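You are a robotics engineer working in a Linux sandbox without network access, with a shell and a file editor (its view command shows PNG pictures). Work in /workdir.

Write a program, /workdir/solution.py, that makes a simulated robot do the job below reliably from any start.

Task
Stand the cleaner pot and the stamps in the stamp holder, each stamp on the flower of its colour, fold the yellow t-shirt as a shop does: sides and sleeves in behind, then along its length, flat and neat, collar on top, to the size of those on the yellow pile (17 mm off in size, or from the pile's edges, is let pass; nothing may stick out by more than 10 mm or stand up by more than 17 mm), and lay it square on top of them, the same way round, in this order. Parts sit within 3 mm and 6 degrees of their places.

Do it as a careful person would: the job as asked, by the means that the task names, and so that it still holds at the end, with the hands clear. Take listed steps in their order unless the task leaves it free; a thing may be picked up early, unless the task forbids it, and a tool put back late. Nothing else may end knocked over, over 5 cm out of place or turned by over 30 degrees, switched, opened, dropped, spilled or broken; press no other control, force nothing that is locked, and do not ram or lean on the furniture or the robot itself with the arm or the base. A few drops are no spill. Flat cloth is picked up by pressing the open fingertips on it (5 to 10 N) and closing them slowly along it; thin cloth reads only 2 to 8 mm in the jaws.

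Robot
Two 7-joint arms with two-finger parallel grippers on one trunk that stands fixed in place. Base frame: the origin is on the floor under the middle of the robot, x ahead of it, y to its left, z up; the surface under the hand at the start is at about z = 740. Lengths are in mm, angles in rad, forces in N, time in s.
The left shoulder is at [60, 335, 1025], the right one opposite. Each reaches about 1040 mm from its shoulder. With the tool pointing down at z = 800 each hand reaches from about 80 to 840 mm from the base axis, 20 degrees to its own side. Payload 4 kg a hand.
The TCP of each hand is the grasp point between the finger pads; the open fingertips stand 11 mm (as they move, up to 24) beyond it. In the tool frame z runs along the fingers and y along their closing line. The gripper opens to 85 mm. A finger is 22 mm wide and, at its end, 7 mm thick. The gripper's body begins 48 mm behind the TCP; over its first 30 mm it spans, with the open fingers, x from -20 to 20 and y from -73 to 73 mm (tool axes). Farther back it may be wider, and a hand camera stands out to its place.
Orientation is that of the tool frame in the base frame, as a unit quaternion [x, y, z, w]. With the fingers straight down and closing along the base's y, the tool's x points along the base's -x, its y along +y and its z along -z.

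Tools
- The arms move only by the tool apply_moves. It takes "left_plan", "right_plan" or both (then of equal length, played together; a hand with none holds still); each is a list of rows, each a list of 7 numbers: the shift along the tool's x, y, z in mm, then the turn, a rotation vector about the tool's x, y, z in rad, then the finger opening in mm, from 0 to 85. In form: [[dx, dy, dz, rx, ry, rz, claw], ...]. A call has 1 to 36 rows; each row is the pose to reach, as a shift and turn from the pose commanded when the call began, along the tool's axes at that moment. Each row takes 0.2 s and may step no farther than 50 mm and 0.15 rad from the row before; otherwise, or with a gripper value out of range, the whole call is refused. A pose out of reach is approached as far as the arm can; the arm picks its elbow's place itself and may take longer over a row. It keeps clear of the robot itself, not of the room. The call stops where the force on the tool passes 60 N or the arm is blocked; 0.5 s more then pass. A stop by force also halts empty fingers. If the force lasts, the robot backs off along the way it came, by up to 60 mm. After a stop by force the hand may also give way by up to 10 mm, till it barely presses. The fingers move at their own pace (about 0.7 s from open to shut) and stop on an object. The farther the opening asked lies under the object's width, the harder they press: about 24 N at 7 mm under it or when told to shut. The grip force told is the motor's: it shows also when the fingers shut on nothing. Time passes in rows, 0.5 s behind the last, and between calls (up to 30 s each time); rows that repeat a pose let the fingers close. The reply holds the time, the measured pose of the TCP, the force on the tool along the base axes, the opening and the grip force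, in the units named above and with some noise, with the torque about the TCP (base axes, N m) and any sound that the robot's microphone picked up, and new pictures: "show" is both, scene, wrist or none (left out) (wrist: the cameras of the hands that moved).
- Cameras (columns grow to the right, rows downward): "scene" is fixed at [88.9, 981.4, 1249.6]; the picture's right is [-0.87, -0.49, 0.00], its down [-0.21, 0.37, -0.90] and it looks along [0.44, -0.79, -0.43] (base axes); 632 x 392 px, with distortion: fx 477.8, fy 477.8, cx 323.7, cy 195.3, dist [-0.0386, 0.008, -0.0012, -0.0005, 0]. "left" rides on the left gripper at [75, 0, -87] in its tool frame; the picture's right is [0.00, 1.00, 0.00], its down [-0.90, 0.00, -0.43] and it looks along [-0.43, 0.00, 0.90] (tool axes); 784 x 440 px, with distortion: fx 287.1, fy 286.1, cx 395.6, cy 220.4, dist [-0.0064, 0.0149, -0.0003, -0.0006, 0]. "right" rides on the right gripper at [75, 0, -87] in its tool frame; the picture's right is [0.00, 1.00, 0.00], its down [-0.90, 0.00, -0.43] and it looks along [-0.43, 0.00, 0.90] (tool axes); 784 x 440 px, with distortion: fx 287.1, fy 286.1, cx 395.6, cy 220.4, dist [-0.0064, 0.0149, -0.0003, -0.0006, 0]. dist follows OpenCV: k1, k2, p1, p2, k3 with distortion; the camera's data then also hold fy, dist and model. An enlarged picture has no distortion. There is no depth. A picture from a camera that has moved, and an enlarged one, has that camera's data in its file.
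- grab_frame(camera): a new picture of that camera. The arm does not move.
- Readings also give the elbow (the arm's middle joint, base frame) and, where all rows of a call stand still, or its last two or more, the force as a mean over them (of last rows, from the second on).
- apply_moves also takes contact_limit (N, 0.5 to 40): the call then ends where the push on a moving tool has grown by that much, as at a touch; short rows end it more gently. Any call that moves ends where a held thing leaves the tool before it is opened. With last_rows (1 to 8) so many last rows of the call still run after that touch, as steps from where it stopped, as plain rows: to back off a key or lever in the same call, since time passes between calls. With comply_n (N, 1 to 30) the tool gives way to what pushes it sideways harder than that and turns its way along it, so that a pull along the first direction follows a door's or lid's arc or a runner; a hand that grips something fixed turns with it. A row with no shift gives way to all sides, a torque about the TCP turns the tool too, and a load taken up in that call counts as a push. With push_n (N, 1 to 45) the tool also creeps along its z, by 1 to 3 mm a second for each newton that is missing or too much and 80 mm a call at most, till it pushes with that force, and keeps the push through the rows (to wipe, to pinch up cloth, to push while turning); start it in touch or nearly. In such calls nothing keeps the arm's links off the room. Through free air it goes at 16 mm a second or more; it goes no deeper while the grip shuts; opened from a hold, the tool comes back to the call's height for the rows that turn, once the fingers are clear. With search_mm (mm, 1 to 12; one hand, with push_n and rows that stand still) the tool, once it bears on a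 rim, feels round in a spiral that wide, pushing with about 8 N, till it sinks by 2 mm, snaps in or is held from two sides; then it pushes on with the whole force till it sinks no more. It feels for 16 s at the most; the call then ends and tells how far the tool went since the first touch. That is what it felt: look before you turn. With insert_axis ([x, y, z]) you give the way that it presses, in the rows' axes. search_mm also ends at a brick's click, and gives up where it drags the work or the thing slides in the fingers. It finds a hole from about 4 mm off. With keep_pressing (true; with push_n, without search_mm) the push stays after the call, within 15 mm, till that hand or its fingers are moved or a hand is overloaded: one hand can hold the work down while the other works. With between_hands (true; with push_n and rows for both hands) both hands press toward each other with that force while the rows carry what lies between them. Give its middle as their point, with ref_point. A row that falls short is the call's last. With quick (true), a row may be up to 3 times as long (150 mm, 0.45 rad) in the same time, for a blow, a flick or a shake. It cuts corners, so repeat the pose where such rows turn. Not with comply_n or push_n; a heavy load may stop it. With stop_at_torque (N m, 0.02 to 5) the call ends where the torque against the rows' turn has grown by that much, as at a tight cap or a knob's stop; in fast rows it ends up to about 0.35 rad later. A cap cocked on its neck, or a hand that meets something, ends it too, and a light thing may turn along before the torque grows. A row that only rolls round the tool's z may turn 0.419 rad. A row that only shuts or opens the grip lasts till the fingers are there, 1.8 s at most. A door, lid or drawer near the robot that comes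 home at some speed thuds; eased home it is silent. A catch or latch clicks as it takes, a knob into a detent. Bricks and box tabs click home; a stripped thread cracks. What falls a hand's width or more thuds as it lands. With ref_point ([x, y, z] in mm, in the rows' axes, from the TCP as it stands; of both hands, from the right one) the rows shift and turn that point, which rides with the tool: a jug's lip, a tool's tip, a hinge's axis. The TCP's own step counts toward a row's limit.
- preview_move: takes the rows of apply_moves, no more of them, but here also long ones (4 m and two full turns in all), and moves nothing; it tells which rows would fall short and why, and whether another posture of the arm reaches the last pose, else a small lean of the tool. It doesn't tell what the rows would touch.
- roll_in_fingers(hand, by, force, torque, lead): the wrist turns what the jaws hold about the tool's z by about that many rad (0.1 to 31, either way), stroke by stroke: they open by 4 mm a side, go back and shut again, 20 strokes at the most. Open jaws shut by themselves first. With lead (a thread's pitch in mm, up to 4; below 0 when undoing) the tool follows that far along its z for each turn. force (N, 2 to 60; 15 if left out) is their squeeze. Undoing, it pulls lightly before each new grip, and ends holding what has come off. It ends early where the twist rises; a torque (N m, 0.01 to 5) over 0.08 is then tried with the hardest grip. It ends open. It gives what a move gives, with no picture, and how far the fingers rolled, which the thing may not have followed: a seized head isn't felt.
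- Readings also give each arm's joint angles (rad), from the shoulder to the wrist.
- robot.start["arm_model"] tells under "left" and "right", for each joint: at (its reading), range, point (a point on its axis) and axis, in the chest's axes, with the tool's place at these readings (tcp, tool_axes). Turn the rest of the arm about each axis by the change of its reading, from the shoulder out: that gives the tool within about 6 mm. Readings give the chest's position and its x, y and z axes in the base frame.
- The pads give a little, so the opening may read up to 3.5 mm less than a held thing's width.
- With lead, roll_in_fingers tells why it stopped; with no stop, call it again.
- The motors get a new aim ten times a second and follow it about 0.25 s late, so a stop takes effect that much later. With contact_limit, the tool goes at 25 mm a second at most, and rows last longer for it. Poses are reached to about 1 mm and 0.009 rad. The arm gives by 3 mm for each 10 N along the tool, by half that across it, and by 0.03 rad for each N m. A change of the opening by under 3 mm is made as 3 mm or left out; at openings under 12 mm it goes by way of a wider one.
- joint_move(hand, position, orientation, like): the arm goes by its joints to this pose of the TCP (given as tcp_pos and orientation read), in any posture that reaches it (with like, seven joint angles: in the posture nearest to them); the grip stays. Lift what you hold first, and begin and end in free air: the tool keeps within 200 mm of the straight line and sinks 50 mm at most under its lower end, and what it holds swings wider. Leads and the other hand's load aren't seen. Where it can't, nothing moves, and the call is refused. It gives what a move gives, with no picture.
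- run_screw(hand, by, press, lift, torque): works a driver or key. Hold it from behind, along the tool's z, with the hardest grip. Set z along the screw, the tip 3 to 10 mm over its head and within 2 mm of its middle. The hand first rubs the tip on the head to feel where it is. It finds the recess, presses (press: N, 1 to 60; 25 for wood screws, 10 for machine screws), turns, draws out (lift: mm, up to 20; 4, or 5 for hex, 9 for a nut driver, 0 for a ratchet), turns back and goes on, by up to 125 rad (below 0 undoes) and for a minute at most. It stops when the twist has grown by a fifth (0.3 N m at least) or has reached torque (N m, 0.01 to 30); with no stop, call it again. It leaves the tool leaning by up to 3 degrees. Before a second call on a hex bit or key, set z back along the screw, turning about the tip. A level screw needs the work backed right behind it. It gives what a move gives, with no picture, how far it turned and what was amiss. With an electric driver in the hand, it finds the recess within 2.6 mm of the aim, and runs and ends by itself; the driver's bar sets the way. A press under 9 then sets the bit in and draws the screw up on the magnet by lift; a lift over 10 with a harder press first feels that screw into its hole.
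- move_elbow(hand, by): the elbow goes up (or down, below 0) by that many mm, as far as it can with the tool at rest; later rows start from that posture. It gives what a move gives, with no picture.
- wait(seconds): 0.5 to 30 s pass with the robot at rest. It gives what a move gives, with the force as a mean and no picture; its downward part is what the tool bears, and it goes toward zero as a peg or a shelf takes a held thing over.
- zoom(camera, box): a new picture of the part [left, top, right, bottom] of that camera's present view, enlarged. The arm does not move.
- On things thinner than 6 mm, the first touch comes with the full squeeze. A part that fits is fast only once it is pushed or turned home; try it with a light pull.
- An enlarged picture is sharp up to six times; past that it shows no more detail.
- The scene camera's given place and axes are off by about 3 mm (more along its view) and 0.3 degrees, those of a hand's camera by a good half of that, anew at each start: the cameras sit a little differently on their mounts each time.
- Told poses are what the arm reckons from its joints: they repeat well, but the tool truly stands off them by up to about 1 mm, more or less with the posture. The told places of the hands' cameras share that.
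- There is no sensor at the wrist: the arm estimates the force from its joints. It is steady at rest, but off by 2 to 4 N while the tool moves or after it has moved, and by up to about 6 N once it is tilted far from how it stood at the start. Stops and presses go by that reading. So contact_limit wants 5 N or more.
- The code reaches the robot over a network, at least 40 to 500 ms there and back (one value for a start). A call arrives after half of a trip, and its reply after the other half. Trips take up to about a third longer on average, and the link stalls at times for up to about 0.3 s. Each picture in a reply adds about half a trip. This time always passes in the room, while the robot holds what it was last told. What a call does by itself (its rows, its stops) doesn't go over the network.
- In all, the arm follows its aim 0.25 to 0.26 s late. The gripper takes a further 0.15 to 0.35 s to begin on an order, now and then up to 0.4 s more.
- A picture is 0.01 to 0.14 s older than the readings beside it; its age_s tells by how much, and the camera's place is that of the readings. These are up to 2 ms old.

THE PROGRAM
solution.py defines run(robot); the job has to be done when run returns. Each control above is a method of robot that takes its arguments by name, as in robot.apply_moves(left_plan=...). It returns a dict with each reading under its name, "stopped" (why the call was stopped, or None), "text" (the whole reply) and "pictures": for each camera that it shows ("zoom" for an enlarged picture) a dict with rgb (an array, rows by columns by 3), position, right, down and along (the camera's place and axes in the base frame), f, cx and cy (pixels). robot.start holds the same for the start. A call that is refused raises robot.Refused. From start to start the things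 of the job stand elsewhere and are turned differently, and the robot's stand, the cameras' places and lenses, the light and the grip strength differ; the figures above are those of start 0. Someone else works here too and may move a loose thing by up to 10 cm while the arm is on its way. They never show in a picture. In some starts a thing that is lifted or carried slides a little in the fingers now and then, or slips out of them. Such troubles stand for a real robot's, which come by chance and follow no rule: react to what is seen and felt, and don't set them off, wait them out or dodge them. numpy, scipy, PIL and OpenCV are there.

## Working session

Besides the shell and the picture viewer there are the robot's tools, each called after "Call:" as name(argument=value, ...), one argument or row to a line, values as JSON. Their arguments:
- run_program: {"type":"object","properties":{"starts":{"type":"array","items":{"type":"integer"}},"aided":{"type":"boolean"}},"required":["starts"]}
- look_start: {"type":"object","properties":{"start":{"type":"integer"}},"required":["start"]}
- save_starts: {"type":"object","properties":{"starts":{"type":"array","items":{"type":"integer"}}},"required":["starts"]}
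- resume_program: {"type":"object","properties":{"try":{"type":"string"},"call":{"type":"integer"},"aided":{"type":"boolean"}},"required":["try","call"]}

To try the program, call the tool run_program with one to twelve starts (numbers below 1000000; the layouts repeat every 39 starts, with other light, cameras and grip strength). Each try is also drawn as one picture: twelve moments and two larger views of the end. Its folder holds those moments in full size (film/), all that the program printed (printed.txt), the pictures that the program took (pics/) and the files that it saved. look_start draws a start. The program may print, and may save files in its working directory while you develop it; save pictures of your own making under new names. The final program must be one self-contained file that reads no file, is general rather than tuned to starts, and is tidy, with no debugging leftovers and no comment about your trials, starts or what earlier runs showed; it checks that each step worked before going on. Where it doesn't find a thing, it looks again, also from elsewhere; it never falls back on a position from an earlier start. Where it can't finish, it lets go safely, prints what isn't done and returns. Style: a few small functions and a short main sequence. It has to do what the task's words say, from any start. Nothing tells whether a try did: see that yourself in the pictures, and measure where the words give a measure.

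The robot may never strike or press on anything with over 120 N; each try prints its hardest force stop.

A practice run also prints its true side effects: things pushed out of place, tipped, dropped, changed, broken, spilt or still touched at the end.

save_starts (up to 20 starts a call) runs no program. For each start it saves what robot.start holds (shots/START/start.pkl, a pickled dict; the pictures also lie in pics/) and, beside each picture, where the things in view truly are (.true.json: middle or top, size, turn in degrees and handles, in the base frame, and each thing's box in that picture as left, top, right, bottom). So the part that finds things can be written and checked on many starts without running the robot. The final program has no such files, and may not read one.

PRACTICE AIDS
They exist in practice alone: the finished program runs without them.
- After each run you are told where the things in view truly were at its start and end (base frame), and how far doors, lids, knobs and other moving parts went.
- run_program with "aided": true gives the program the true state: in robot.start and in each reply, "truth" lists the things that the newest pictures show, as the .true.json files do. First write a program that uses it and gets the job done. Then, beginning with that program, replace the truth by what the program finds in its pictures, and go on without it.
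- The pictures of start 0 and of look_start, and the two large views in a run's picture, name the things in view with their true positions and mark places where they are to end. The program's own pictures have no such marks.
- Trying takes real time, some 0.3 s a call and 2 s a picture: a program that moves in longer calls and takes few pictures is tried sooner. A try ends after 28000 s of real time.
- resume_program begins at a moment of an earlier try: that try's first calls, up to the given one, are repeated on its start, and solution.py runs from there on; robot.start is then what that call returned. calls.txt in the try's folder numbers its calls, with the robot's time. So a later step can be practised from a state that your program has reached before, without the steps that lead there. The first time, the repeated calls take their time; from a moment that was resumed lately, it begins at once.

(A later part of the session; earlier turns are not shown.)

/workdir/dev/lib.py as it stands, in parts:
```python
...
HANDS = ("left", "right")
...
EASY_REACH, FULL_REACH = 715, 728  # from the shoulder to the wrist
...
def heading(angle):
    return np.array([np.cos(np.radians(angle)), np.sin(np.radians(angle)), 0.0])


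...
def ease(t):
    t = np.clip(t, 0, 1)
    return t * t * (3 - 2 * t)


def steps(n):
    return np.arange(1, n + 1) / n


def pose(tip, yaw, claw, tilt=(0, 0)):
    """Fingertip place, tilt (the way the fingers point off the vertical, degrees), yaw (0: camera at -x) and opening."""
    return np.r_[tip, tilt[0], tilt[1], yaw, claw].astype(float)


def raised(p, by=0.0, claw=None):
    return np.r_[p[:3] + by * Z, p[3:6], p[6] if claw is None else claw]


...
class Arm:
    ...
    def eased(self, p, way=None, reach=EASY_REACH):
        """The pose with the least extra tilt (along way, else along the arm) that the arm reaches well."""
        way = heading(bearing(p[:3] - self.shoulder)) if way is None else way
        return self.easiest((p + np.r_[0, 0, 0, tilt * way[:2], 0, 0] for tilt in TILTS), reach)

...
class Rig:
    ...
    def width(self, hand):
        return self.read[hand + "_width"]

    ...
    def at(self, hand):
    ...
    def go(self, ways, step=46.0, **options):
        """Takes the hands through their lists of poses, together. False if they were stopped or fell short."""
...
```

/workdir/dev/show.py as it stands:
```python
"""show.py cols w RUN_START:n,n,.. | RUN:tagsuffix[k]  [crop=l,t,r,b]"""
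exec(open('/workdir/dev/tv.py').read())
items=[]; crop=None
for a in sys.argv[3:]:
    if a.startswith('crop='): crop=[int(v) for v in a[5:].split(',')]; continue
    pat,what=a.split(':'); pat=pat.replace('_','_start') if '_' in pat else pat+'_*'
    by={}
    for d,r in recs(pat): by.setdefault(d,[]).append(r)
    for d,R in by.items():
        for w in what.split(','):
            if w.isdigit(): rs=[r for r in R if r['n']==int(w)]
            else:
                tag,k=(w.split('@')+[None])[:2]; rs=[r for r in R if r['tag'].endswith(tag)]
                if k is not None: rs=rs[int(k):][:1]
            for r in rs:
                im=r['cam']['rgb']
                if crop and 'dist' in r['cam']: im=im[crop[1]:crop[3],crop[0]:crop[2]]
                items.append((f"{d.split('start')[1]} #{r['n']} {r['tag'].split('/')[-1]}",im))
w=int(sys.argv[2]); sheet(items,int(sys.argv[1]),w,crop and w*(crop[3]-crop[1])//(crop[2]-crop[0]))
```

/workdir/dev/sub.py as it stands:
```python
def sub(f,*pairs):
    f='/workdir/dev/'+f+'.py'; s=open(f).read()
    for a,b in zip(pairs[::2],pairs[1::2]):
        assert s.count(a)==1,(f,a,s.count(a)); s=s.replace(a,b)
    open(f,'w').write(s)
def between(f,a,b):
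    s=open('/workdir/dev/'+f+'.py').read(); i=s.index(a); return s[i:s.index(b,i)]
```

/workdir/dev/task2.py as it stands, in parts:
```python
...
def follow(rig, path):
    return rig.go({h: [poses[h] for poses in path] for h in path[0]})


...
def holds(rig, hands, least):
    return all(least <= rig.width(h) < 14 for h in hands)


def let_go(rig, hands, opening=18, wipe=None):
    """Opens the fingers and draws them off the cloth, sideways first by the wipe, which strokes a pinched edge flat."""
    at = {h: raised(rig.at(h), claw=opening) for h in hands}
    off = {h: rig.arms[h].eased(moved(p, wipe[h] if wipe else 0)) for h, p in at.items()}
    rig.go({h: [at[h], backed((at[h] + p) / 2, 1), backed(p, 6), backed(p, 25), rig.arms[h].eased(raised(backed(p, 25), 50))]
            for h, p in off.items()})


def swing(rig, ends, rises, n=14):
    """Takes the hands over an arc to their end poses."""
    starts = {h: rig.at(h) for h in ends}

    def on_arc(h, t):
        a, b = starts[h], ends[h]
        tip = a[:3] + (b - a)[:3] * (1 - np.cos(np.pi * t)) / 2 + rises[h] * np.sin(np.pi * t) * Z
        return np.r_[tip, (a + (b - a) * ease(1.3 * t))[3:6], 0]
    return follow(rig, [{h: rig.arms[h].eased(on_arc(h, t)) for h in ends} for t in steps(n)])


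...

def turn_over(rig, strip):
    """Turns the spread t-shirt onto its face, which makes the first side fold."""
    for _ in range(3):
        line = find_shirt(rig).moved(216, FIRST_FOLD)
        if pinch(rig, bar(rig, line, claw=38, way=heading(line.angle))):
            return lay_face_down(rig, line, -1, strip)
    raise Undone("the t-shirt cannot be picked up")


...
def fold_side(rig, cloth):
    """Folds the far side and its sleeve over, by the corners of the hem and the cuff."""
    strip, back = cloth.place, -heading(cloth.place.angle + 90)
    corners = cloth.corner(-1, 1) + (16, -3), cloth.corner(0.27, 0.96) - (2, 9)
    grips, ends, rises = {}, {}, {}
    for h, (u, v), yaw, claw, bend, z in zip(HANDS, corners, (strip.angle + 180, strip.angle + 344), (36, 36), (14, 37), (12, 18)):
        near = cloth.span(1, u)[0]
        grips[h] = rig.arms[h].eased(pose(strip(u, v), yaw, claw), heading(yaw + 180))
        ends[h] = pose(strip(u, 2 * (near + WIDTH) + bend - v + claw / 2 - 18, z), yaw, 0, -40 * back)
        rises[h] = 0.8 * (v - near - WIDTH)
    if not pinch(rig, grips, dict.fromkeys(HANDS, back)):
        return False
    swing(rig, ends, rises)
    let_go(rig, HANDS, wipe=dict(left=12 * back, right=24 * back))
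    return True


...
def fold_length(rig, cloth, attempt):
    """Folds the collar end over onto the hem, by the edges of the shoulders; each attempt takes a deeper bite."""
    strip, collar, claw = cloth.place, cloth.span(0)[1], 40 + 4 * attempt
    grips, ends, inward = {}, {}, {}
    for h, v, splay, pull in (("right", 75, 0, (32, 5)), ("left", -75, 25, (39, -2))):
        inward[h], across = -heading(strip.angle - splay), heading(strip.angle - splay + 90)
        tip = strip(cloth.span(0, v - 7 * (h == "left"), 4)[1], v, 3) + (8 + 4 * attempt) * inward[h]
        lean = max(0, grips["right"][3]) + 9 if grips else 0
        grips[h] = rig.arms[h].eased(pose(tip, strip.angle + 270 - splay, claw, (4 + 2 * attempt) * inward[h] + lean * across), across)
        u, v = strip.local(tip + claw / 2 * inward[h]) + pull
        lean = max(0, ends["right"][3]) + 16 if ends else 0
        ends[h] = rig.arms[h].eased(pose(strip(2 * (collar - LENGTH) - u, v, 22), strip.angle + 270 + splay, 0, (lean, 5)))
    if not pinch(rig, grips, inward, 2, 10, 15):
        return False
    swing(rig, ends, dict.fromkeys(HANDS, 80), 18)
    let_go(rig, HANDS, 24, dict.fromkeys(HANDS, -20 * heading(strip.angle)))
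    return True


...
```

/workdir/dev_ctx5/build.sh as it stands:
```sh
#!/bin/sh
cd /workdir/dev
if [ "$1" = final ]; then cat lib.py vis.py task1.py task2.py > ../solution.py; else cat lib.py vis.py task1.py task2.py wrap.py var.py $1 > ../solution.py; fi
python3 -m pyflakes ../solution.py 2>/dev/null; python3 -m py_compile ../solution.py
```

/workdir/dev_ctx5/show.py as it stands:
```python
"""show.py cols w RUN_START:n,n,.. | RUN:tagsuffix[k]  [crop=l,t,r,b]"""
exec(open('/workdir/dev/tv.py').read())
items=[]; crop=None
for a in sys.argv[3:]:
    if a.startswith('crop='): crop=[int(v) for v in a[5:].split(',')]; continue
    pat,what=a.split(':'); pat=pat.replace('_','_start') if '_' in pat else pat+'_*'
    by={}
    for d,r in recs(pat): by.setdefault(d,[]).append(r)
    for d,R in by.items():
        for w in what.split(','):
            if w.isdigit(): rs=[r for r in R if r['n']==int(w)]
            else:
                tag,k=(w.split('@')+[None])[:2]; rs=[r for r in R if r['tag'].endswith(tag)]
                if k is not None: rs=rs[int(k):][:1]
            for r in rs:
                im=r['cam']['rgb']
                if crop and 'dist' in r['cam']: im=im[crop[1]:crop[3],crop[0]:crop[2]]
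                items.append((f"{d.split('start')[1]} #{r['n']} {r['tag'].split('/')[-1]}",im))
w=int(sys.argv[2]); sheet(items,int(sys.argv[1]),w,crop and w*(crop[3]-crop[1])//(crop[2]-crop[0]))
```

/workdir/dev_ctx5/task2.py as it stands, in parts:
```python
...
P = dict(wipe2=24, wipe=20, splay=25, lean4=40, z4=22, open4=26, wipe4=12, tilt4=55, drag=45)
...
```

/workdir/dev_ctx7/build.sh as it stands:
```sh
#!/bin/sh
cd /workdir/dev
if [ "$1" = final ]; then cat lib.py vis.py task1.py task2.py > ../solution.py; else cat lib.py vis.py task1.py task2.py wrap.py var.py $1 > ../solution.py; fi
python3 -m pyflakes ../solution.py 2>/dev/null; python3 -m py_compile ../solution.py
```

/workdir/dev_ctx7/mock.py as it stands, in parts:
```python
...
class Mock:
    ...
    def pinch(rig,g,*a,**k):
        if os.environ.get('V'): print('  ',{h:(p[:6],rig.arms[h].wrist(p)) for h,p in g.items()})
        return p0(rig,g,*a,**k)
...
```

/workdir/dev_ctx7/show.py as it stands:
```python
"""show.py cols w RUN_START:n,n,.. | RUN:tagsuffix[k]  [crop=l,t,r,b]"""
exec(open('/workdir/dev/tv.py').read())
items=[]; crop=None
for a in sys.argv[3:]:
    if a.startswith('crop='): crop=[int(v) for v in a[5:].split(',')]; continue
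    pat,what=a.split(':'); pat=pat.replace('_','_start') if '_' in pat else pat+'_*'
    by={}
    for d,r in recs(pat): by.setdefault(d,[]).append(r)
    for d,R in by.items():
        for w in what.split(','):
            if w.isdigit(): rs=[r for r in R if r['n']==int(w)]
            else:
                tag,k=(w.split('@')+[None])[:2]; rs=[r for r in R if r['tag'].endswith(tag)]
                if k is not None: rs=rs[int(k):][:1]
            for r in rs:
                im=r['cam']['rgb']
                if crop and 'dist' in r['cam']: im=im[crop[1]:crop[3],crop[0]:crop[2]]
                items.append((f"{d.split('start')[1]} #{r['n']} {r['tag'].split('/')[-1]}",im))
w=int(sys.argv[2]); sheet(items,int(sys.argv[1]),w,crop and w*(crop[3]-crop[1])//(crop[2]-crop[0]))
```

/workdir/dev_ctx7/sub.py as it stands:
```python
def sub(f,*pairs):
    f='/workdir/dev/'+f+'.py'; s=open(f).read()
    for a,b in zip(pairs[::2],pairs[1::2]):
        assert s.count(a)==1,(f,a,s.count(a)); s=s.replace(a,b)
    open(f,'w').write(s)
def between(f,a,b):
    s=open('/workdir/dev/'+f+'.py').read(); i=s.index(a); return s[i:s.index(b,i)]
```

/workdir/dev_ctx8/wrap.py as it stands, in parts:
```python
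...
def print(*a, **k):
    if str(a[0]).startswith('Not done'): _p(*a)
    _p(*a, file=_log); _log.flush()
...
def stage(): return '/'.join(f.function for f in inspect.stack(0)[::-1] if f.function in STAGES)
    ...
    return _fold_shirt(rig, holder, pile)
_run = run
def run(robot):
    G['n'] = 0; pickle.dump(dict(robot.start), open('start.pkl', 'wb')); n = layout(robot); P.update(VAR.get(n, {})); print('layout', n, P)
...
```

```bash
cd /workdir; python3 - <<'E'
exec(open('/workdir/dev/sub.py').read())
sub('task2',
between('task2','def swing','def between'),
'''def swing(rig, ends, rises, n, opening, wipe):
    """Takes the pinched cloth over an arc to the end poses and lets go. If a hand loses it on the way up, it is laid back."""
    starts = {h: rig.at(h) for h in ends}

    def on_arc(h, t):
        a, b = starts[h], ends[h]
        tip = a[:3] + (b - a)[:3] * (1 - np.cos(np.pi * t)) / 2 + rises[h] * np.sin(np.pi * t) * Z
        return np.r_[tip, (a + (b - a) * ease(1.3 * t))[3:6], 0]
    arc, top = [{h: rig.arms[h].eased(on_arc(h, t)) for h in ends} for t in steps(n)], n // 2
    follow(rig, arc[:top])
    held = holds(rig, ends, 1)
    follow(rig, arc[top:] if held else arc[top - 2::-1] + [{h: raised(p, 6) for h, p in starts.items()}])
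    let_go(rig, ends, opening, wipe if held else {h: 0.12 * (starts[h] - ends[h])[:3] * (1, 1, 0) for h in ends})
    return held


''',
"grips[h] = rig.arms[h].eased(pose(strip(u, v), yaw, claw), heading(yaw + 180))",
"grips[h] = rig.arms[h].eased(pose(strip(u, v), yaw, claw), heading(yaw + 180 + 16 * rig.arms[h].side), FULL_REACH)",
'''    if not pinch(rig, grips, dict.fromkeys(HANDS, back)):
        return False
    swing(rig, ends, rises)
    let_go(rig, HANDS, wipe=dict(left=12 * back, right=24 * back))
    return True
''','''    return pinch(rig, grips, dict.fromkeys(HANDS, back)) and swing(rig, ends, rises, 14, 18, dict(left=12 * back, right=24 * back))
''',
'''    if not pinch(rig, grips, inward, 2, 10, 15):
        return False
    swing(rig, ends, dict.fromkeys(HANDS, 80), 18)
    let_go(rig, HANDS, 24, dict.fromkeys(HANDS, -20 * heading(strip.angle)))
    return True
''','''    wipe = dict.fromkeys(HANDS, -20 * heading(strip.angle))
    return pinch(rig, grips, inward, 2, 10, 15) and swing(rig, ends, dict.fromkeys(HANDS, 80), 18, 24, wipe)
''',
'''    turn_over(rig, strip)
    for _ in range(4):''','''    turn_over(rig, strip)
    for _ in range(5):''')
sub('wrap',"_run = run\n",'''_swing = swing
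def swing(rig, ends, *a):
    h = P.pop(stage().split('/')[-1], None)
    if h:
        p = rig.at(h); rig.go({h: [raised(p, 4, 20)] * 3 + [raised(p, 28, 20)] + [raised(p, 28, 0)] * 4}); print('SLIP', stage(), h, rig.width(h))
        _at = rig.at; first = [h]
        rig.at = lambda k: (first.pop() and p) if first and k == h else _at(k)
    r = _swing(rig, ends, *a); rig.__dict__.pop('at', None); print('swing', stage(), r); return r
_run = run
''')
E
cat > dev/var.py <<'E'
VAR = {1: dict(fold_side='right'), 3: dict(fold_side='left'), 5: dict(fold_length='right'), 7: dict(fold_length='left'), 12: dict(fold_side='right', fold_length='left'), 14: dict(fold_side='left', fold_length='right')}
E
python3 dev/mock.py 23 12 8 2>&1 | tail -6 | cut -c1-420; sh dev/build.sh; python3 -c "print([(n,n%39) for n in (2068,2070,2072,2074,2079,2081,2051,2129,2168,2207,2246,2118)])"
```

```text
Done.
23 (726, -149) [ 656. -569.] t 341 {'lay_on_pile/stack/carry/play.left.strain': 1, 'lay_on_pile/stack/carry/play.left.roll': 1, 'lay_on_pile/stack/carry/play.left.tilt': 11, 'lay_on_pile/stack/lay/play.left.strain': 1, 'lay_on_pile/stack/lay/play.left.tilt': 11, 'lay_on_pile/stack/let_go/play.left.strain': 17, 'lay_on_pile/stack/let_go/play.left.tilt': 4, 'lay_on_pile/pat/travel/play.left.strain': 18, 'lay_on_pile/pa
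Done.
12 (676, -149) [ 612. -565.] t 342 {'lay_on_pile/stack/carry/play.left.strain': 1, 'lay_on_pile/stack/carry/play.left.roll': 4, 'lay_on_pile/stack/carry/play.left.tilt': 16, 'lay_on_pile/stack/lay/play.left.strain': 1, 'lay_on_pile/stack/lay/play.left.tilt': 16, 'lay_on_pile/stack/release/play.left.strain': 0, 'lay_on_pile/stack/release/let_go/play.left.strain': 0}
Done.
8 (526, 1) [ 415. -313.] t 354 {'fold_in_half/fold_length/swing/play..near': 2, 'lay_on_pile/stack/carry/play.left.roll': 8}
[(2068, 1), (2070, 3), (2072, 5), (2074, 7), (2079, 12), (2081, 14), (2051, 23), (2129, 23), (2168, 23), (2207, 23), (2246, 23), (2118, 12)]
```

```bash
cd /workdir; grep -H '!!' runs/038*/log.txt | sed -E 's/runs.038_start//; s/.log.txt: +//; s/; the commanded.*//' | cut -c1-190; grep -hE "^patted" runs/038*/log.txt | tr -s ' ' | cut -c1-150; grep -E "DROP|rescue|insert +-> False|lower" runs/038_start2040/log.txt | tr -s ' ' | cut -c1-130 | head -20
```

```text
2012!! #38 apply_moves advance/insert/pick stopped in row 2 (left hand): the held thing left the tool
2039!! #40 apply_moves advance/insert stopped in row 10 (left hand): the held thing left the tool
2040!! #24 apply_moves advance/bring_nearer/set_down stopped in row 1 (right hand): the held thing left the tool
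2040!! #283 apply_moves lay_on_pile/stack/stack stopped in row 21 (left hand): the held thing left the tool
2055!! #197 apply_moves lay_on_pile/stack/stack stopped in row 14 (left hand): the held thing left the tool
2090!! #204 apply_moves lay_on_pile/stack/stack stopped in row 23 (left hand): the held thing left the tool
patted [ 105.5 87.5 -99.2 88.6 -103.9 -86.3 104.2 -91. ] hem [ 79.7 26.9 78.3 -35.7] neck [110.5 -2.5] 813.0
patted [ 102.9 -87.7 94.1 90.1 -111.4 90. -104.5 -94.6] hem [ 70. 40.7 62.5 -35. ] neck [100.4 -14.4] 813.0
patted [ 101.6 90.8 -101.7 98.3 -103.5 -96.8 101.2 -89.2] hem [ 80.7 45.1 82. -30.2] neck [107.9 0.3] 809.0
patted [ 110.7 -82.2 107.2 77. -100.3 90.5 -98.7 -95.2] hem [ 76.6 30.4 71.2 -30.7] neck [115.9 -18.9] 811.0
patted [ 82.4 -104.7 98.4 97.9 -105. 89. -94.5 -97.5] hem [ 82. 27.4 85.8 -62.8] neck [109.1 2.5] 813.0
patted [ 96.4 83.6 -96.8 93. -103.9 -95. 84.7 -100.8] hem [101.4 28.8 82.4 -41.7] neck [104.4 -9.7] 813.0
patted [ 101.1 -84.5 98.1 83.7 -103.8 90.5 -108.3 -94.1] hem [ 84.2 33.4 75. -38.1] neck [101.8 -4.5] 813.0
patted [ 105.6 84.5 -105.3 86.8 -96.4 -100.5 126.5 -61. ] hem [ 82.6 42.4 74. -27.2] neck [112.8 -15.3] 811.0
patted [ 93.2 84.7 -102.8 89.4 -102.4 -96.6 106.5 -79.2] hem [ 73.8 28. 67.6 -37.1] neck [112.7 -10.9] 813.0
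patted [ 103.7 -91.3 96.5 88. -108.7 82.4 -98.4 -99.5] hem [ 86.4 30.7 74.5 -37. ] neck [103.3 -5.4] 811.0
patted [ 101.6 -98.7 99.4 74.8 -116.3 84.9 -107.2 -109. ] hem [ 56.6 42.7 53.3 -43.3] neck [90.7 -7.8] 811.0
[108s 121r #48] lower -> 3.90 (array([ 0. , -0.3, 3.9, 0. , 0.1, -0.1]), 40.3)
[140s 158r #62] lower -> 0.72 (array([0.2, 0.2, 0.7, 0. , 0.4, 0.1]), 40.0)
[142s 160r #63] rescue -> P(534.0,-815.9,740,0.0) 
[186s 206r #81] lower -> 0.29 (array([ 0.5, -0.4, 0.3, 0. , -0. , -0.1]), 40.0)
[219s 245r #98] lower -> -0.12 (array([ 0.7, 0.1, -0.1, -0.3, 0.1, 0.4]), 40.3)
[253s 278r #116] lower -> 0.20 (array([0.2, 0.3, 0.2, 0.2, 0.2, 0. ]), 23.6)
[285s 307r #134] lower -> -0.30 (array([ 0. , -0.3, -0.3, 0.1, 0.1, 0.2]), 23.6)
[318s 341r #152] lower -> 7.70 (array([0.5, 0. , 7.7, 0.2, 0.2, 0.4]), 23.6)
[324s 348r #155] lower -> 7.20 (array([ 1.1, 0.3, 7.2, 0.2, -0.3, -0.2]), 23.6)
[329s 359r #158] lower -> 7.00 (array([ 0.8, 0.6, 7. , 0.2, -0.1, -0.1]), 23.6)
[335s 364r #161] lower -> 6.90 (array([ 0.4, -1.9, 6.9, -0.1, -0.2, 0.2]), 23.6)
[341s 372r #164] lower -> 7.50 (array([-0.3, -0.2, 7.5, 0. , 0.3, -0.1]), 23.6)
[350s 383r #168] lower -> 2.00 (array([-0.5, -0. , 2. , -0.2, 0.2, -0.1]), 23.6)
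[378s 422r #184] lower -> -0.40 (array([ 0.9, -0.3, -0.4, 0.2, 0. , 0. ]), 23.6)
[410s 464r #202] lower -> 0.20 (array([ 0.6, -0.5, 0.2, 0.2, -0.5, 0.4]), 23.6)
[441s 506r #220] lower -> 0.00 (array([ 0.4, -0.4, 0. , -0.2, 0.2, -0.2]), 23.6)
[476s 551r #238] lower -> -0.50 (array([-0.1, 0.2, -0.5, -0. , -0. , 0.2]), 23.6)
```

Call:
run_program(
  starts=[2068,2070,2072,2074,2079,2081,2051,2129,2168,2207,2246,2118],
  aided=true,
)

```text
start 2068: the program ran to its end; ended at 637 s after 304 calls; force stops 0; side effects: none; picture: runs/039_start2068/film.png
truly, at the start (base frame, mm): red fabric stamp middle [552.0, 621.0, 764.0], turned -97.0 degrees; blue fabric stamp middle [535.0, 309.0, 764.0], turned -13.0 degrees; green fabric stamp middle [416.0, 479.0, 764.0], turned 108.0 degrees; purple fabric stamp middle [510.0, 553.0, 764.0], turned 53.0 degrees; pink fabric stamp middle [425.0, 325.0, 764.0], turned -80.0 degrees; orange fabric stamp middle [439.0, 386.0, 764.0], turned -85.0 degrees; cleaner pot middle [807.0, -294.0, 769.0], turned 95.0 degrees; yellow t-shirt middle [626.0, 51.0, 742.0], its own corners (two of the hem, then the upper outer ends) [[371.0, 179.0, 742.0], [423.0, -150.0, 742.0], [779.0, -181.0, 743.0], [700.0, 318.0, 743.0]], the middle of its top edge [826.0, 83.0, 742.0], 100% lying open; stamp holder middle [671.0, 450.0, 751.0], turned -90.0 degrees; folded yellow t-shirt middle [558.0, -306.0, 771.0], turned -108.0 degrees
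truly, at the end (base frame, mm): red fabric stamp middle [605.0, 508.0, 777.0], turned -90.0 degrees; blue fabric stamp middle [606.0, 449.0, 777.0], turned -90.0 degrees; green fabric stamp middle [605.0, 392.0, 777.0], turned 90.0 degrees; purple fabric stamp middle [670.0, 508.0, 777.0], turned 90.0 degrees; pink fabric stamp middle [671.0, 450.0, 777.0], turned -90.0 degrees; orange fabric stamp middle [671.0, 392.0, 777.0], turned -90.0 degrees; cleaner pot middle [732.0, 451.0, 782.0], turned 152.0 degrees; yellow t-shirt middle [556.0, -305.0, 792.0], its own corners (two of the hem, then the upper outer ends) [[642.0, -274.0, 790.0], [620.0, -368.0, 790.0], [603.0, -260.0, 791.0], [599.0, -361.0, 796.0]], the middle of its top edge [667.0, -349.0, 780.0], 30% lying open; folded yellow t-shirt middle [558.0, -306.0, 771.0], turned -108.0 degrees; stamp holder middle [670.0, 450.0, 751.0], turned -90.0 degrees; folded yellow t-shirt middle [553.0, -312.0, 750.0], turned -111.0 degrees

start 2070: the program ran to its end; ended at 643 s after 316 calls; force stops 0; side effects: none; picture: runs/039_start2070/film.png
truly, at the start (base frame, mm): red fabric stamp middle [386.0, 388.0, 764.0], turned -47.0 degrees; blue fabric stamp middle [375.0, 150.0, 764.0], turned -99.0 degrees; green fabric stamp middle [383.0, 327.0, 764.0], turned -172.0 degrees; purple fabric stamp middle [469.0, 428.0, 764.0], turned -92.0 degrees; pink fabric stamp middle [495.0, 108.0, 764.0], turned -91.0 degrees; orange fabric stamp middle [398.0, 213.0, 764.0], turned -67.0 degrees; cleaner pot middle [784.0, -455.0, 769.0], turned -42.0 degrees; yellow t-shirt middle [576.0, -99.0, 742.0], its own corners (two of the hem, then the upper outer ends) [[321.0, 29.0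, 742.0], [373.0, -300.0, 742.0], [729.0, -330.0, 743.0], [650.0, 168.0, 743.0]], the middle of its top edge [776.0, -67.0, 742.0], 100% lying open; stamp holder middle [621.0, 300.0, 751.0], turned -90.0 degrees
truly, at the end (base frame, mm): red fabric stamp middle [555.0, 358.0, 777.0], turned -89.0 degrees; blue fabric stamp middle [555.0, 301.0, 777.0], turned -90.0 degrees; green fabric stamp middle [555.0, 242.0, 777.0], turned -90.0 degrees; purple fabric stamp middle [621.0, 359.0, 777.0], turned -91.0 degrees; pink fabric stamp middle [622.0, 301.0, 777.0], turned -90.0 degrees; orange fabric stamp middle [622.0, 242.0, 777.0], turned -90.0 degrees; cleaner pot middle [683.0, 300.0, 782.0], turned 65.0 degrees; yellow t-shirt middle [492.0, -540.0, 792.0], its own corners (two of the hem, then the upper outer ends) [[548.0, -467.0, 788.0], [566.0, -532.0, 791.0], [507.0, -492.0, 789.0], [551.0, -557.0, 796.0]], the middle of its top edge [604.0, -497.0, 782.0], 30% lying open; folded yellow t-shirt middle [495.0, -541.0, 771.0], turned -67.0 degrees; folded yellow t-shirt middle [497.0, -550.0, 750.0], turned -69.0 degrees; stamp holder middle [621.0, 300.0, 751.0], turned -90.0 degrees

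start 2072: the program ran to its end; ended at 517 s after 243 calls; force stops 0; side effects: none; picture: runs/039_start2072/film.png
truly, at the start (base frame, mm): red fabric stamp middle [333.0, 562.0, 764.0], turned -87.0 degrees; blue fabric stamp middle [400.0, 339.0, 764.0], turned -100.0 degrees; green fabric stamp middle [307.0, 460.0, 764.0], turned -136.0 degrees; purple fabric stamp middle [502.0, 587.0, 764.0], turned -67.0 degrees; pink fabric stamp middle [317.0, 256.0, 764.0], turned -105.0 degrees; orange fabric stamp middle [371.0, 403.0, 764.0], turned -89.0 degrees; cleaner pot middle [621.0, -222.0, 769.0], turned -86.0 degrees; yellow t-shirt middle [526.0, 51.0, 742.0], its own corners (two of the hem, then the upper outer ends) [[271.0, 179.0, 742.0], [323.0, -150.0, 742.0], [679.0, -180.0, 743.0], [600.0, 318.0, 743.0]], the middle of its top edge [726.0, 83.0, 742.0], 100% lying open; stamp holder middle [571.0, 450.0, 751.0], turned -90.0 degrees; folded yellow t-shirt middle [414.0, -280.0, 771.0], turned -85.0 degrees; folded yellow t-shirt middle [416.0, -285.0, 750.0], turned -88.0 degrees; leaflet middle [824.0, 478.0, 873.0], turned -98.0 degrees
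truly, at the end (base frame, mm): red fabric stamp middle [505.0, 508.0, 777.0], turned -90.0 degrees; blue fabric stamp middle [505.0, 451.0, 777.0], turned -90.0 degrees; green fabric stamp middle [505.0, 392.0, 777.0], turned -90.0 degrees; purple fabric stamp middle [571.0, 507.0, 777.0], turned -90.0 degrees; pink fabric stamp middle [571.0, 450.0, 777.0], turned -90.0 degrees; orange fabric stamp middle [572.0, 392.0, 777.0], turned -90.0 degrees; cleaner pot middle [633.0, 450.0, 782.0], turned -42.0 degrees; yellow t-shirt middle [355.0, -304.0, 789.0], its own corners (two of the hem, then the upper outer ends) [[474.0, -227.0, 798.0], [484.0, -307.0, 792.0], [393.0, -302.0, 795.0], [346.0, -297.0, 806.0]], the middle of its top edge [324.0, -272.0, 796.0], 29% lying open; stamp holder middle [571.0, 450.0, 751.0], turned -90.0 degrees; folded yellow t-shirt middle [414.0, -280.0, 771.0], turned -85.0 degrees; folded yellow t-shirt middle [416.0, -285.0, 750.0], turned -88.0 degrees
Not done: lay it on the pile, check the stamp holder (the t-shirt does not lie square on the pile)

start 2074: the program ran to its end; ended at 533 s after 292 calls; force stops 0; side effects: none; picture: runs/039_start2074/film.png
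truly, at the start (base frame, mm): red fabric stamp middle [336.0, 517.0, 764.0], turned -72.0 degrees; blue fabric stamp middle [438.0, 221.0, 764.0], turned -109.0 degrees; green fabric stamp middle [393.0, 336.0, 764.0], turned 149.0 degrees; purple fabric stamp middle [343.0, 450.0, 764.0], turned -69.0 degrees; pink fabric stamp middle [311.0, 360.0, 764.0], turned -115.0 degrees; orange fabric stamp middle [436.0, 451.0, 764.0], turned -160.0 degrees; cleaner pot middle [744.0, -298.0, 769.0], turned -146.0 degrees; yellow t-shirt middle [526.0, 1.0, 742.0], its own corners (two of the hem, then the upper outer ends) [[271.0, 129.0, 742.0], [323.0, -200.0, 742.0], [679.0, -230.0, 743.0], [600.0, 268.0, 743.0]], the middle of its top edge [726.0, 33.0, 742.0], 100% lying open; stamp holder middle [571.0, 400.0, 751.0], turned -90.0 degrees; folded yellow t-shirt middle [490.0, -391.0, 771.0], turned -71.0 degrees; folded yellow t-shirt middle [492.0, -396.0, 750.0], turned -74.0 degrees
truly, at the end (base frame, mm): red fabric stamp middle [506.0, 458.0, 777.0], turned -90.0 degrees; blue fabric stamp middle [506.0, 400.0, 777.0], turned -90.0 degrees; green fabric stamp middle [506.0, 342.0, 777.0], turned 92.0 degrees; purple fabric stamp middle [572.0, 457.0, 777.0], turned -90.0 degrees; pink fabric stamp middle [573.0, 399.0, 777.0], turned -90.0 degrees; orange fabric stamp middle [572.0, 343.0, 777.0], turned -90.0 degrees; cleaner pot middle [634.0, 399.0, 782.0], turned -58.0 degrees; yellow t-shirt middle [481.0, -384.0, 794.0], its own corners (two of the hem, then the upper outer ends) [[527.0, -335.0, 790.0], [541.0, -405.0, 790.0], [502.0, -369.0, 787.0], [555.0, -389.0, 793.0]], the middle of its top edge [515.0, -411.0, 809.0], 26% lying open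; folded yellow t-shirt middle [492.0, -391.0, 771.0], turned -71.0 degrees; folded yellow t-shirt middle [492.0, -396.0, 750.0], turned -74.0 degrees; stamp holder middle [571.0, 400.0, 751.0], turned -90.0 degrees
Not done: lay it on the pile, check the stamp holder (the t-shirt does not lie square on the pile)

start 2079: the program ran to its end; ended at 579 s after 263 calls; force stops 0; side effects: none; picture: runs/039_start2079/film.png
truly, at the start (base frame, mm): red fabric stamp middle [464.0, 371.0, 764.0], turned -66.0 degrees; blue fabric stamp middle [610.0, 96.0, 764.0], turned -108.0 degrees; green fabric stamp middle [456.0, 277.0, 764.0], turned 168.0 degrees; purple fabric stamp middle [538.0, 344.0, 764.0], turned -127.0 degrees; pink fabric stamp middle [545.0, 129.0, 764.0], turned 82.0 degrees; orange fabric stamp middle [472.0, 121.0, 764.0], turned -124.0 degrees; cleaner pot middle [908.0, -477.0, 769.0], turned -176.0 degrees; yellow t-shirt middle [676.0, -149.0, 742.0], its own corners (two of the hem, then the upper outer ends) [[421.0, -21.0, 742.0], [473.0, -350.0, 742.0], [829.0, -381.0, 743.0], [750.0, 118.0, 743.0]], the middle of its top edge [876.0, -117.0, 742.0], 100% lying open; stamp holder middle [721.0, 250.0, 751.0], turned -90.0 degrees
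truly, at the end (base frame, mm): red fabric stamp middle [655.0, 308.0, 777.0], turned -90.0 degrees; blue fabric stamp middle [655.0, 251.0, 777.0], turned -90.0 degrees; green fabric stamp middle [656.0, 193.0, 777.0], turned 90.0 degrees; purple fabric stamp middle [722.0, 307.0, 777.0], turned -90.0 degrees; pink fabric stamp middle [721.0, 249.0, 777.0], turned 90.0 degrees; orange fabric stamp middle [721.0, 192.0, 777.0], turned -90.0 degrees; cleaner pot middle [782.0, 250.0, 782.0], turned -101.0 degrees; yellow t-shirt middle [600.0, -572.0, 796.0], its own corners (two of the hem, then the upper outer ends) [[662.0, -489.0, 792.0], [674.0, -579.0, 794.0], [628.0, -518.0, 788.0], [654.0, -577.0, 796.0]], the middle of its top edge [595.0, -607.0, 814.0], 23% lying open; folded yellow t-shirt middle [612.0, -565.0, 771.0], turned -68.0 degrees; folded yellow t-shirt middle [614.0, -572.0, 750.0], turned -71.0 degrees
Not done: lay it on the pile, check the stamp holder (the t-shirt does not lie square on the pile)

start 2081: the program ran to its end; ended at 635 s after 302 calls; force stops 0; side effects: none; picture: runs/039_start2081/film.png
truly, at the start (base frame, mm): red fabric stamp middle [415.0, 442.0, 764.0], turned -93.0 degrees; blue fabric stamp middle [608.0, 207.0, 764.0], turned -110.0 degrees; green fabric stamp middle [535.0, 271.0, 764.0], turned -53.0 degrees; purple fabric stamp middle [591.0, 502.0, 764.0], turned -129.0 degrees; pink fabric stamp middle [551.0, 169.0, 764.0], turned -83.0 degrees; orange fabric stamp middle [443.0, 301.0, 764.0], turned -123.0 degrees; cleaner pot middle [736.0, -465.0, 769.0], turned 116.0 degrees; yellow t-shirt middle [626.0, -49.0, 742.0], its own corners (two of the hem, then the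 upper outer ends) [[371.0, 79.0, 742.0], [423.0, -250.0, 742.0], [779.0, -281.0, 743.0], [700.0, 218.0, 743.0]], the middle of its top edge [826.0, -17.0, 742.0], 100% lying open; stamp holder middle [671.0, 350.0, 751.0], turned -90.0 degrees
truly, at the end (base frame, mm): red fabric stamp middle [605.0, 408.0, 777.0], turned -90.0 degrees; blue fabric stamp middle [605.0, 350.0, 777.0], turned -90.0 degrees; green fabric stamp middle [606.0, 292.0, 777.0], turned -90.0 degrees; purple fabric stamp middle [672.0, 408.0, 777.0], turned -90.0 degrees; pink fabric stamp middle [672.0, 350.0, 777.0], turned -90.0 degrees; orange fabric stamp middle [671.0, 292.0, 777.0], turned -90.0 degrees; cleaner pot middle [733.0, 350.0, 782.0], turned -154.0 degrees; yellow t-shirt middle [530.0, -481.0, 794.0], its own corners (two of the hem, then the upper outer ends) [[583.0, -423.0, 785.0], [581.0, -507.0, 790.0], [579.0, -471.0, 787.0], [595.0, -531.0, 798.0]], the middle of its top edge [525.0, -453.0, 795.0], 24% lying open; folded yellow t-shirt middle [534.0, -474.0, 771.0], turned -83.0 degrees; folded yellow t-shirt middle [536.0, -478.0, 750.0], turned -86.0 degrees; stamp holder middle [671.0, 350.0, 751.0], turned -90.0 degrees
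Not done: lay it on the pile, check the stamp holder (the t-shirt does not lie square on the pile)

start 2051: the program ran to its end; ended at 563 s after 264 calls; force stops 0; side effects: none; picture: runs/039_start2051/film.png
truly, at the start (base frame, mm): red fabric stamp middle [536.0, 365.0, 764.0], turned -83.0 degrees; blue fabric stamp middle [565.0, 86.0, 764.0], turned -121.0 degrees; green fabric stamp middle [600.0, 184.0, 764.0], turned -78.0 degrees; purple fabric stamp middle [540.0, 253.0, 764.0], turned -110.0 degrees; pink fabric stamp middle [502.0, 136.0, 764.0], turned -56.0 degrees; orange fabric stamp middle [621.0, 302.0, 764.0], turned -112.0 degrees; cleaner pot middle [769.0, -400.0, 769.0], turned -130.0 degrees; yellow t-shirt middle [726.0, -149.0, 742.0], its own corners (two of the hem, then the upper outer ends) [[471.0, -21.0, 742.0], [523.0, -350.0, 742.0], [879.0, -381.0, 743.0], [800.0, 118.0, 743.0]], the middle of its top edge [926.0, -118.0, 742.0], 100% lying open; stamp holder middle [771.0, 250.0, 751.0], turned -90.0 degrees
truly, at the end (base frame, mm): red fabric stamp middle [706.0, 307.0, 777.0], turned -90.0 degrees; blue fabric stamp middle [706.0, 250.0, 777.0], turned -90.0 degrees; green fabric stamp middle [705.0, 192.0, 777.0], turned -90.0 degrees; purple fabric stamp middle [772.0, 308.0, 777.0], turned -89.0 degrees; pink fabric stamp middle [772.0, 250.0, 777.0], turned -90.0 degrees; orange fabric stamp middle [771.0, 193.0, 777.0], turned -90.0 degrees; cleaner pot middle [833.0, 250.0, 782.0], turned -66.0 degrees; yellow t-shirt middle [642.0, -579.0, 792.0], its own corners (two of the hem, then the upper outer ends) [[710.0, -510.0, 788.0], [726.0, -600.0, 793.0], [632.0, -586.0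, 793.0], [702.0, -603.0, 798.0]], the middle of its top edge [751.0, -542.0, 783.0], 31% lying open; folded yellow t-shirt middle [656.0, -569.0, 771.0], turned -75.0 degrees; folded yellow t-shirt middle [658.0, -571.0, 750.0], turned -77.0 degrees

start 2129: the program ran to its end; ended at 510 s after 248 calls; force stops 0; side effects: none; picture: runs/039_start2129/film.png
truly, at the start (base frame, mm): red fabric stamp middle [536.0, 365.0, 764.0], turned -83.0 degrees; blue fabric stamp middle [565.0, 86.0, 764.0], turned -121.0 degrees; green fabric stamp middle [600.0, 184.0, 764.0], turned -78.0 degrees; purple fabric stamp middle [540.0, 253.0, 764.0], turned -110.0 degrees; pink fabric stamp middle [502.0, 136.0, 764.0], turned -56.0 degrees; orange fabric stamp middle [621.0, 302.0, 764.0], turned -112.0 degrees; cleaner pot middle [769.0, -400.0, 769.0], turned -130.0 degrees; yellow t-shirt middle [726.0, -149.0, 742.0], its own corners (two of the hem, then the upper outer ends) [[471.0, -21.0, 742.0], [523.0, -350.0, 742.0], [879.0, -381.0, 743.0], [800.0, 118.0, 743.0]], the middle of its top edge [926.0, -118.0, 742.0], 100% lying open; stamp holder middle [771.0, 250.0, 751.0], turned -90.0 degrees
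truly, at the end (base frame, mm): red fabric stamp middle [706.0, 309.0, 777.0], turned -90.0 degrees; blue fabric stamp middle [705.0, 250.0, 777.0], turned -90.0 degrees; green fabric stamp middle [705.0, 193.0, 777.0], turned -90.0 degrees; purple fabric stamp middle [771.0, 309.0, 777.0], turned -90.0 degrees; pink fabric stamp middle [771.0, 251.0, 777.0], turned -90.0 degrees; orange fabric stamp middle [772.0, 192.0, 777.0], turned -90.0 degrees; cleaner pot middle [833.0, 250.0, 782.0], turned -66.0 degrees; yellow t-shirt middle [641.0, -577.0, 793.0], its own corners (two of the hem, then the upper outer ends) [[712.0, -516.0, 788.0], [719.0, -584.0, 792.0], [638.0, -559.0, 796.0], [698.0, -601.0, 796.0]], the middle of its top edge [754.0, -560.0, 783.0], 29% lying open; folded yellow t-shirt middle [656.0, -569.0, 771.0], turned -75.0 degrees; folded yellow t-shirt middle [658.0, -571.0, 750.0], turned -77.0 degrees

start 2168: the program ran to its end; ended at 686 s after 297 calls; force stops 0; side effects: none; picture: runs/039_start2168/film.png
truly, at the start (base frame, mm): red fabric stamp middle [536.0, 365.0, 764.0], turned -83.0 degrees; blue fabric stamp middle [565.0, 86.0, 764.0], turned -121.0 degrees; green fabric stamp middle [600.0, 184.0, 764.0], turned -78.0 degrees; purple fabric stamp middle [540.0, 253.0, 764.0], turned -110.0 degrees; pink fabric stamp middle [502.0, 136.0, 764.0], turned -56.0 degrees; orange fabric stamp middle [621.0, 302.0, 764.0], turned -112.0 degrees; cleaner pot middle [769.0, -400.0, 769.0], turned -130.0 degrees; yellow t-shirt middle [726.0, -149.0, 742.0], its own corners (two of the hem, then the upper outer ends) [[471.0, -21.0, 742.0], [523.0, -350.0, 742.0], [879.0, -381.0, 743.0], [800.0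, 118.0, 743.0]], the middle of its top edge [926.0, -118.0, 742.0], 100% lying open
truly, at the end (base frame, mm): red fabric stamp middle [706.0, 309.0, 777.0], turned -90.0 degrees; blue fabric stamp middle [706.0, 250.0, 777.0], turned -90.0 degrees; green fabric stamp middle [706.0, 193.0, 777.0], turned -90.0 degrees; purple fabric stamp middle [771.0, 308.0, 777.0], turned -90.0 degrees; pink fabric stamp middle [771.0, 250.0, 777.0], turned -90.0 degrees; orange fabric stamp middle [771.0, 193.0, 777.0], turned -90.0 degrees; cleaner pot middle [833.0, 250.0, 782.0], turned -66.0 degrees; yellow t-shirt middle [640.0, -567.0, 793.0], its own corners (two of the hem, then the upper outer ends) [[714.0, -500.0, 788.0], [722.0, -567.0, 790.0], [653.0, -508.0, 790.0], [697.0, -594.0, 795.0]], the middle of its top edge [746.0, -550.0, 783.0], 28% lying open; folded yellow t-shirt middle [656.0, -569.0, 771.0], turned -75.0 degrees; folded yellow t-shirt middle [658.0, -571.0, 750.0], turned -77.0 degrees

start 2207: the program ran to its end; ended at 682 s after 325 calls; force stops 0; side effects: none; picture: runs/039_start2207/film.png
truly, at the start (base frame, mm): red fabric stamp middle [536.0, 365.0, 764.0], turned -83.0 degrees; blue fabric stamp middle [565.0, 86.0, 764.0], turned -121.0 degrees; green fabric stamp middle [600.0, 184.0, 764.0], turned -78.0 degrees; purple fabric stamp middle [540.0, 253.0, 764.0], turned -110.0 degrees; pink fabric stamp middle [502.0, 136.0, 764.0], turned -56.0 degrees; orange fabric stamp middle [621.0, 302.0, 764.0], turned -112.0 degrees; cleaner pot middle [769.0, -400.0, 769.0], turned -130.0 degrees; yellow t-shirt middle [726.0, -149.0, 742.0], its own corners (two of the hem, then the upper outer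 ends) [[471.0, -21.0, 742.0], [523.0, -350.0, 742.0], [879.0, -381.0, 743.0], [800.0, 118.0, 743.0]], the middle of its top edge [926.0, -118.0, 742.0], 100% lying open
truly, at the end (base frame, mm): red fabric stamp middle [706.0, 309.0, 777.0], turned -90.0 degrees; blue fabric stamp middle [705.0, 251.0, 777.0], turned -90.0 degrees; green fabric stamp middle [706.0, 193.0, 777.0], turned -91.0 degrees; purple fabric stamp middle [771.0, 309.0, 777.0], turned -90.0 degrees; pink fabric stamp middle [771.0, 251.0, 777.0], turned -90.0 degrees; orange fabric stamp middle [772.0, 193.0, 777.0], turned -90.0 degrees; cleaner pot middle [833.0, 250.0, 782.0], turned -66.0 degrees; yellow t-shirt middle [640.0, -570.0, 793.0], its own corners (two of the hem, then the upper outer ends) [[701.0, -508.0, 788.0], [716.0, -570.0, 789.0], [628.0, -521.0, 790.0], [692.0, -607.0, 799.0]], the middle of its top edge [754.0, -556.0, 783.0], 29% lying open; folded yellow t-shirt middle [657.0, -568.0, 771.0], turned -76.0 degrees; folded yellow t-shirt middle [658.0, -571.0, 750.0], turned -78.0 degrees

start 2246: the program ran to its end; ended at 544 s after 300 calls; force stops 0; side effects: none; picture: runs/039_start2246/film.png
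truly, at the start (base frame, mm): red fabric stamp middle [536.0, 365.0, 764.0], turned -82.0 degrees; blue fabric stamp middle [565.0, 87.0, 764.0], turned -121.0 degrees; green fabric stamp middle [599.0, 184.0, 764.0], turned -78.0 degrees; purple fabric stamp middle [540.0, 254.0, 764.0], turned -110.0 degrees; pink fabric stamp middle [502.0, 136.0, 764.0], turned -56.0 degrees; orange fabric stamp middle [620.0, 302.0, 764.0], turned -112.0 degrees; cleaner pot middle [769.0, -400.0, 769.0], turned -130.0 degrees; yellow t-shirt middle [726.0, -149.0, 742.0], its own corners (two of the hem, then the upper outer ends) [[471.0, -21.0, 742.0], [523.0, -350.0, 742.0], [879.0, -380.0, 743.0], [800.0, 118.0, 743.0]], the middle of its top edge [926.0, -117.0, 742.0], 100% lying open; stamp holder middle [771.0, 250.0, 751.0], turned -90.0 degrees
truly, at the end (base frame, mm): red fabric stamp middle [705.0, 309.0, 777.0], turned -90.0 degrees; blue fabric stamp middle [705.0, 250.0, 777.0], turned -91.0 degrees; green fabric stamp middle [705.0, 193.0, 777.0], turned -90.0 degrees; purple fabric stamp middle [772.0, 308.0, 777.0], turned -91.0 degrees; pink fabric stamp middle [772.0, 249.0, 777.0], turned -90.0 degrees; orange fabric stamp middle [771.0, 192.0, 777.0], turned -90.0 degrees; cleaner pot middle [833.0, 250.0, 782.0], turned -64.0 degrees; yellow t-shirt middle [650.0, -582.0, 792.0], its own corners (two of the hem, then the upper outer ends) [[715.0, -522.0, 785.0], [731.0, -607.0, 788.0], [678.0, -559.0, 786.0], [709.0, -607.0, 799.0]], the middle of its top edge [752.0, -543.0, 783.0], 30% lying open; folded yellow t-shirt middle [656.0, -569.0, 771.0], turned -75.0 degrees; folded yellow t-shirt middle [658.0, -571.0, 750.0], turned -77.0 degrees
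Not done: lay it on the pile, check the stamp holder (the t-shirt does not lie square on the pile)

start 2118: the program ran to its end; ended at 619 s after 311 calls; force stops 0; side effects: none; picture: runs/039_start2118/film.png
truly, at the start (base frame, mm): red fabric stamp middle [464.0, 371.0, 764.0], turned -66.0 degrees; blue fabric stamp middle [610.0, 96.0, 764.0], turned -108.0 degrees; green fabric stamp middle [456.0, 277.0, 764.0], turned 168.0 degrees; purple fabric stamp middle [538.0, 344.0, 764.0], turned -127.0 degrees; pink fabric stamp middle [545.0, 129.0, 764.0], turned 82.0 degrees; orange fabric stamp middle [472.0, 121.0, 764.0], turned -124.0 degrees; cleaner pot middle [908.0, -477.0, 769.0], turned -176.0 degrees; yellow t-shirt middle [676.0, -149.0, 742.0], its own corners (two of the hem, then the upper outer ends) [[421.0, -21.0, 742.0], [473.0, -350.0, 742.0], [829.0, -381.0, 743.0], [750.0, 118.0, 743.0]], the middle of its top edge [876.0, -117.0, 742.0], 100% lying open; stamp holder middle [721.0, 250.0, 751.0], turned -90.0 degrees
truly, at the end (base frame, mm): red fabric stamp middle [657.0, 309.0, 777.0], turned -90.0 degrees; blue fabric stamp middle [656.0, 250.0, 777.0], turned -90.0 degrees; green fabric stamp middle [657.0, 192.0, 777.0], turned 90.0 degrees; purple fabric stamp middle [722.0, 308.0, 777.0], turned -90.0 degrees; pink fabric stamp middle [722.0, 250.0, 777.0], turned 90.0 degrees; orange fabric stamp middle [722.0, 193.0, 777.0], turned -90.0 degrees; cleaner pot middle [783.0, 250.0, 782.0], turned -99.0 degrees; yellow t-shirt middle [608.0, -565.0, 796.0], its own corners (two of the hem, then the upper outer ends) [[615.0, -633.0, 789.0], [663.0, -614.0, 796.0], [611.0, -578.0, 782.0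], [577.0, -470.0, 747.0]], the middle of its top edge [674.0, -577.0, 812.0], 27% lying open; folded yellow t-shirt middle [612.0, -565.0, 771.0], turned -68.0 degrees; folded yellow t-shirt middle [614.0, -572.0, 750.0], turned -71.0 degrees
Not done: lay it on the pile, check the stamp holder (the t-shirt does not lie square on the pile)
```

```bash
cd /workdir; for s in 2068 2070 2072 2074 2079 2081 2118 2051 2129 2168 2207 2246; do echo -n "$s: "; grep -E "lies_flat|is_strip|lay_again|^swing|^SLIP|holds +-> False" runs/039_start$s/log.txt | sed -E 's/\[[0-9]+s [0-9]+r #[0-9]+\] //; s/fold_shirt\/|fold_shirt\///g; s/ l aim.* w([0-9.]+) elb.* w([0-9.]+) elb.*/(\1,\2)/; s/ +-> / /' | tr -s ' ' | tr '\n' ';'; echo; done | cut -c1-420; for s in 2051 2129 2168 2207 2246; do grep holds runs/039_start$s/log.txt | grep -E "r aim\[.* 2[45][0-9]\.[0-9]? +36" | tr -s ' ' | sed -E 's/ elb\[[^]]*\]//g; s/.*holds ->//' | awk 'NR%2==1' | cut -c1-150; done
```

```text
2068: lies_flat True ;SLIP fold_side right 0.0;holds False(2.4,0.0);swing fold_side False;lies_flat False ;lay_again None ;lies_flat True ;swing fold_side True;is_strip True ;swing fold_length True;
2070: lies_flat True ;SLIP fold_side left 0.0;holds False(0.0,3.2);swing fold_side False;lies_flat True ;swing fold_side True;is_strip True ;swing fold_length True;
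2072: lies_flat True ;swing fold_side True;is_strip True ;SLIP fold_length right 0.0;holds False r aim[ -0. 4. 180.2 40. ] got[ 3.5 219.9 88.5] w0.0 elb[ 314 -144 1303] l aim[ 9.8 -0.1 155.2 40. ] got[ 6.9 226.2 84.6] w3.6 elb[ 237 256 1399];swing fold_length False;swing fold_length True;
2074: lies_flat True ;swing fold_side True;is_strip True ;SLIP fold_length left 0.0;holds False r aim[ -0. 4. 180.1 40. ] got[ -0.2 220.1 85.3] w3.6 elb[ 385 -271 1284] l aim[ 9.8 -0.2 155.1 40. ] got[ 7.5 213.2 91.1] w0.0 elb[ 197 151 1380];swing fold_length False;swing fold_length True;
2079: lies_flat True ;SLIP fold_side right 0.0;holds False(2.5,0.0);swing fold_side False;lies_flat True ;swing fold_side True;is_strip True ;SLIP fold_length left 0.0;holds False r aim[ -0. 4. 180.4 40. ] got[ 1.1 220.1 84.5] w4.0 elb[ 398 -338 1275] l aim[ 12.6 -1.4 155.4 40. ] got[ 7.2 215.9 91.5] w0.0 elb[ 243 115 1337];swing fold_length False;swing fold_length True;
2081: lies_flat True ;SLIP fold_side left 0.0;holds False(0.0,3.7);swing fold_side False;lies_flat True ;swing fold_side True;is_strip True ;SLIP fold_length right 0.0;holds False r aim[ -0. 4. 180.2 40. ] got[ 3. 221. 90.5] w0.0 elb[ 384 -269 1286] l aim[ 9.8 -0.1 155.2 40. ] got[ 8.4 220.3 83.5] w3.7 elb[ 204 145 1375];swing fold_length False;swing fold_length True;
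2118: lies_flat True ;SLIP fold_side right 0.0;holds False(2.8,0.0);swing fold_side False;lies_flat True ;swing fold_side True;is_strip True ;SLIP fold_length left 0.0;holds False r aim[ 0. 4. 179.7 40. ] got[ 2.5 220.4 83.8] w3.6 elb[ 399 -330 1275] l aim[ 11.7 -1.1 154.7 40. ] got[ 8.3 220.5 90.1] w0.0 elb[ 219 100 1339];swing fold_length False;swing fold_length True;holds False(13.2,14.0);
2051: lies_flat True ;swing fold_side True;is_strip True ;swing fold_length True;
2129: lies_flat True ;swing fold_side True;is_strip True ;swing fold_length True;
2168: lies_flat True ;swing fold_side True;is_strip False ;lay_again None ;lies_flat True ;swing fold_side True;is_strip True ;swing fold_length True;holds False(36.8,7.6);holds False(7.1,4.8);
2207: lies_flat True ;swing fold_side True;is_strip True ;swing fold_length True;
2246: lies_flat True ;swing fold_side True;is_strip True ;swing fold_length True;
 True l aim[ 0. 0. 90. 36.] got[-15.1 -0.1 2.1] w2.9 r aim[ 3.7 5.9 254. 36. ] got[-15.5 4.6 3.3] w1.9
 True l aim[ 0. 0. 90. 36.] got[-15.9 -0.4 2.4] w3.1 r aim[ 4.8 7.6 254. 36. ] got[-15.7 4.1 4.2] w2.3
 True l aim[ 0. 0. 90. 36.] got[-15.4 -0.6 2.2] w3.2 r aim[ 3.7 5.9 254. 36. ] got[-15. 5.1 2.7] w3.6
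 True l aim[ 0. 0. 90. 36.] got[-14.1 -1.5 2.2] w3.2 r aim[ 3.7 5.9 254. 36. ] got[-13.8 5.1 2.9] w2.4
 True l aim[ 0. 0. 90. 36.] got[-15.6 -0.4 2. ] w2.8 r aim[ 5.3 8.5 254. 36. ] got[-15.5 4.8 3.8] w2.5
 True l aim[ 0. 0. 90. 36.] got[-15. 0.7 2.6] w3.2 r aim[ 5.3 8.5 254. 36. ] got[-12.7 5. 3.6] w2.0
```

```bash
cd /workdir; python3 dev/show.py 4 320 039_2168:measure 039_2207:measure 039_2246:measure,lies_square crop=160,0,620,300
```

```text
(no output)
```

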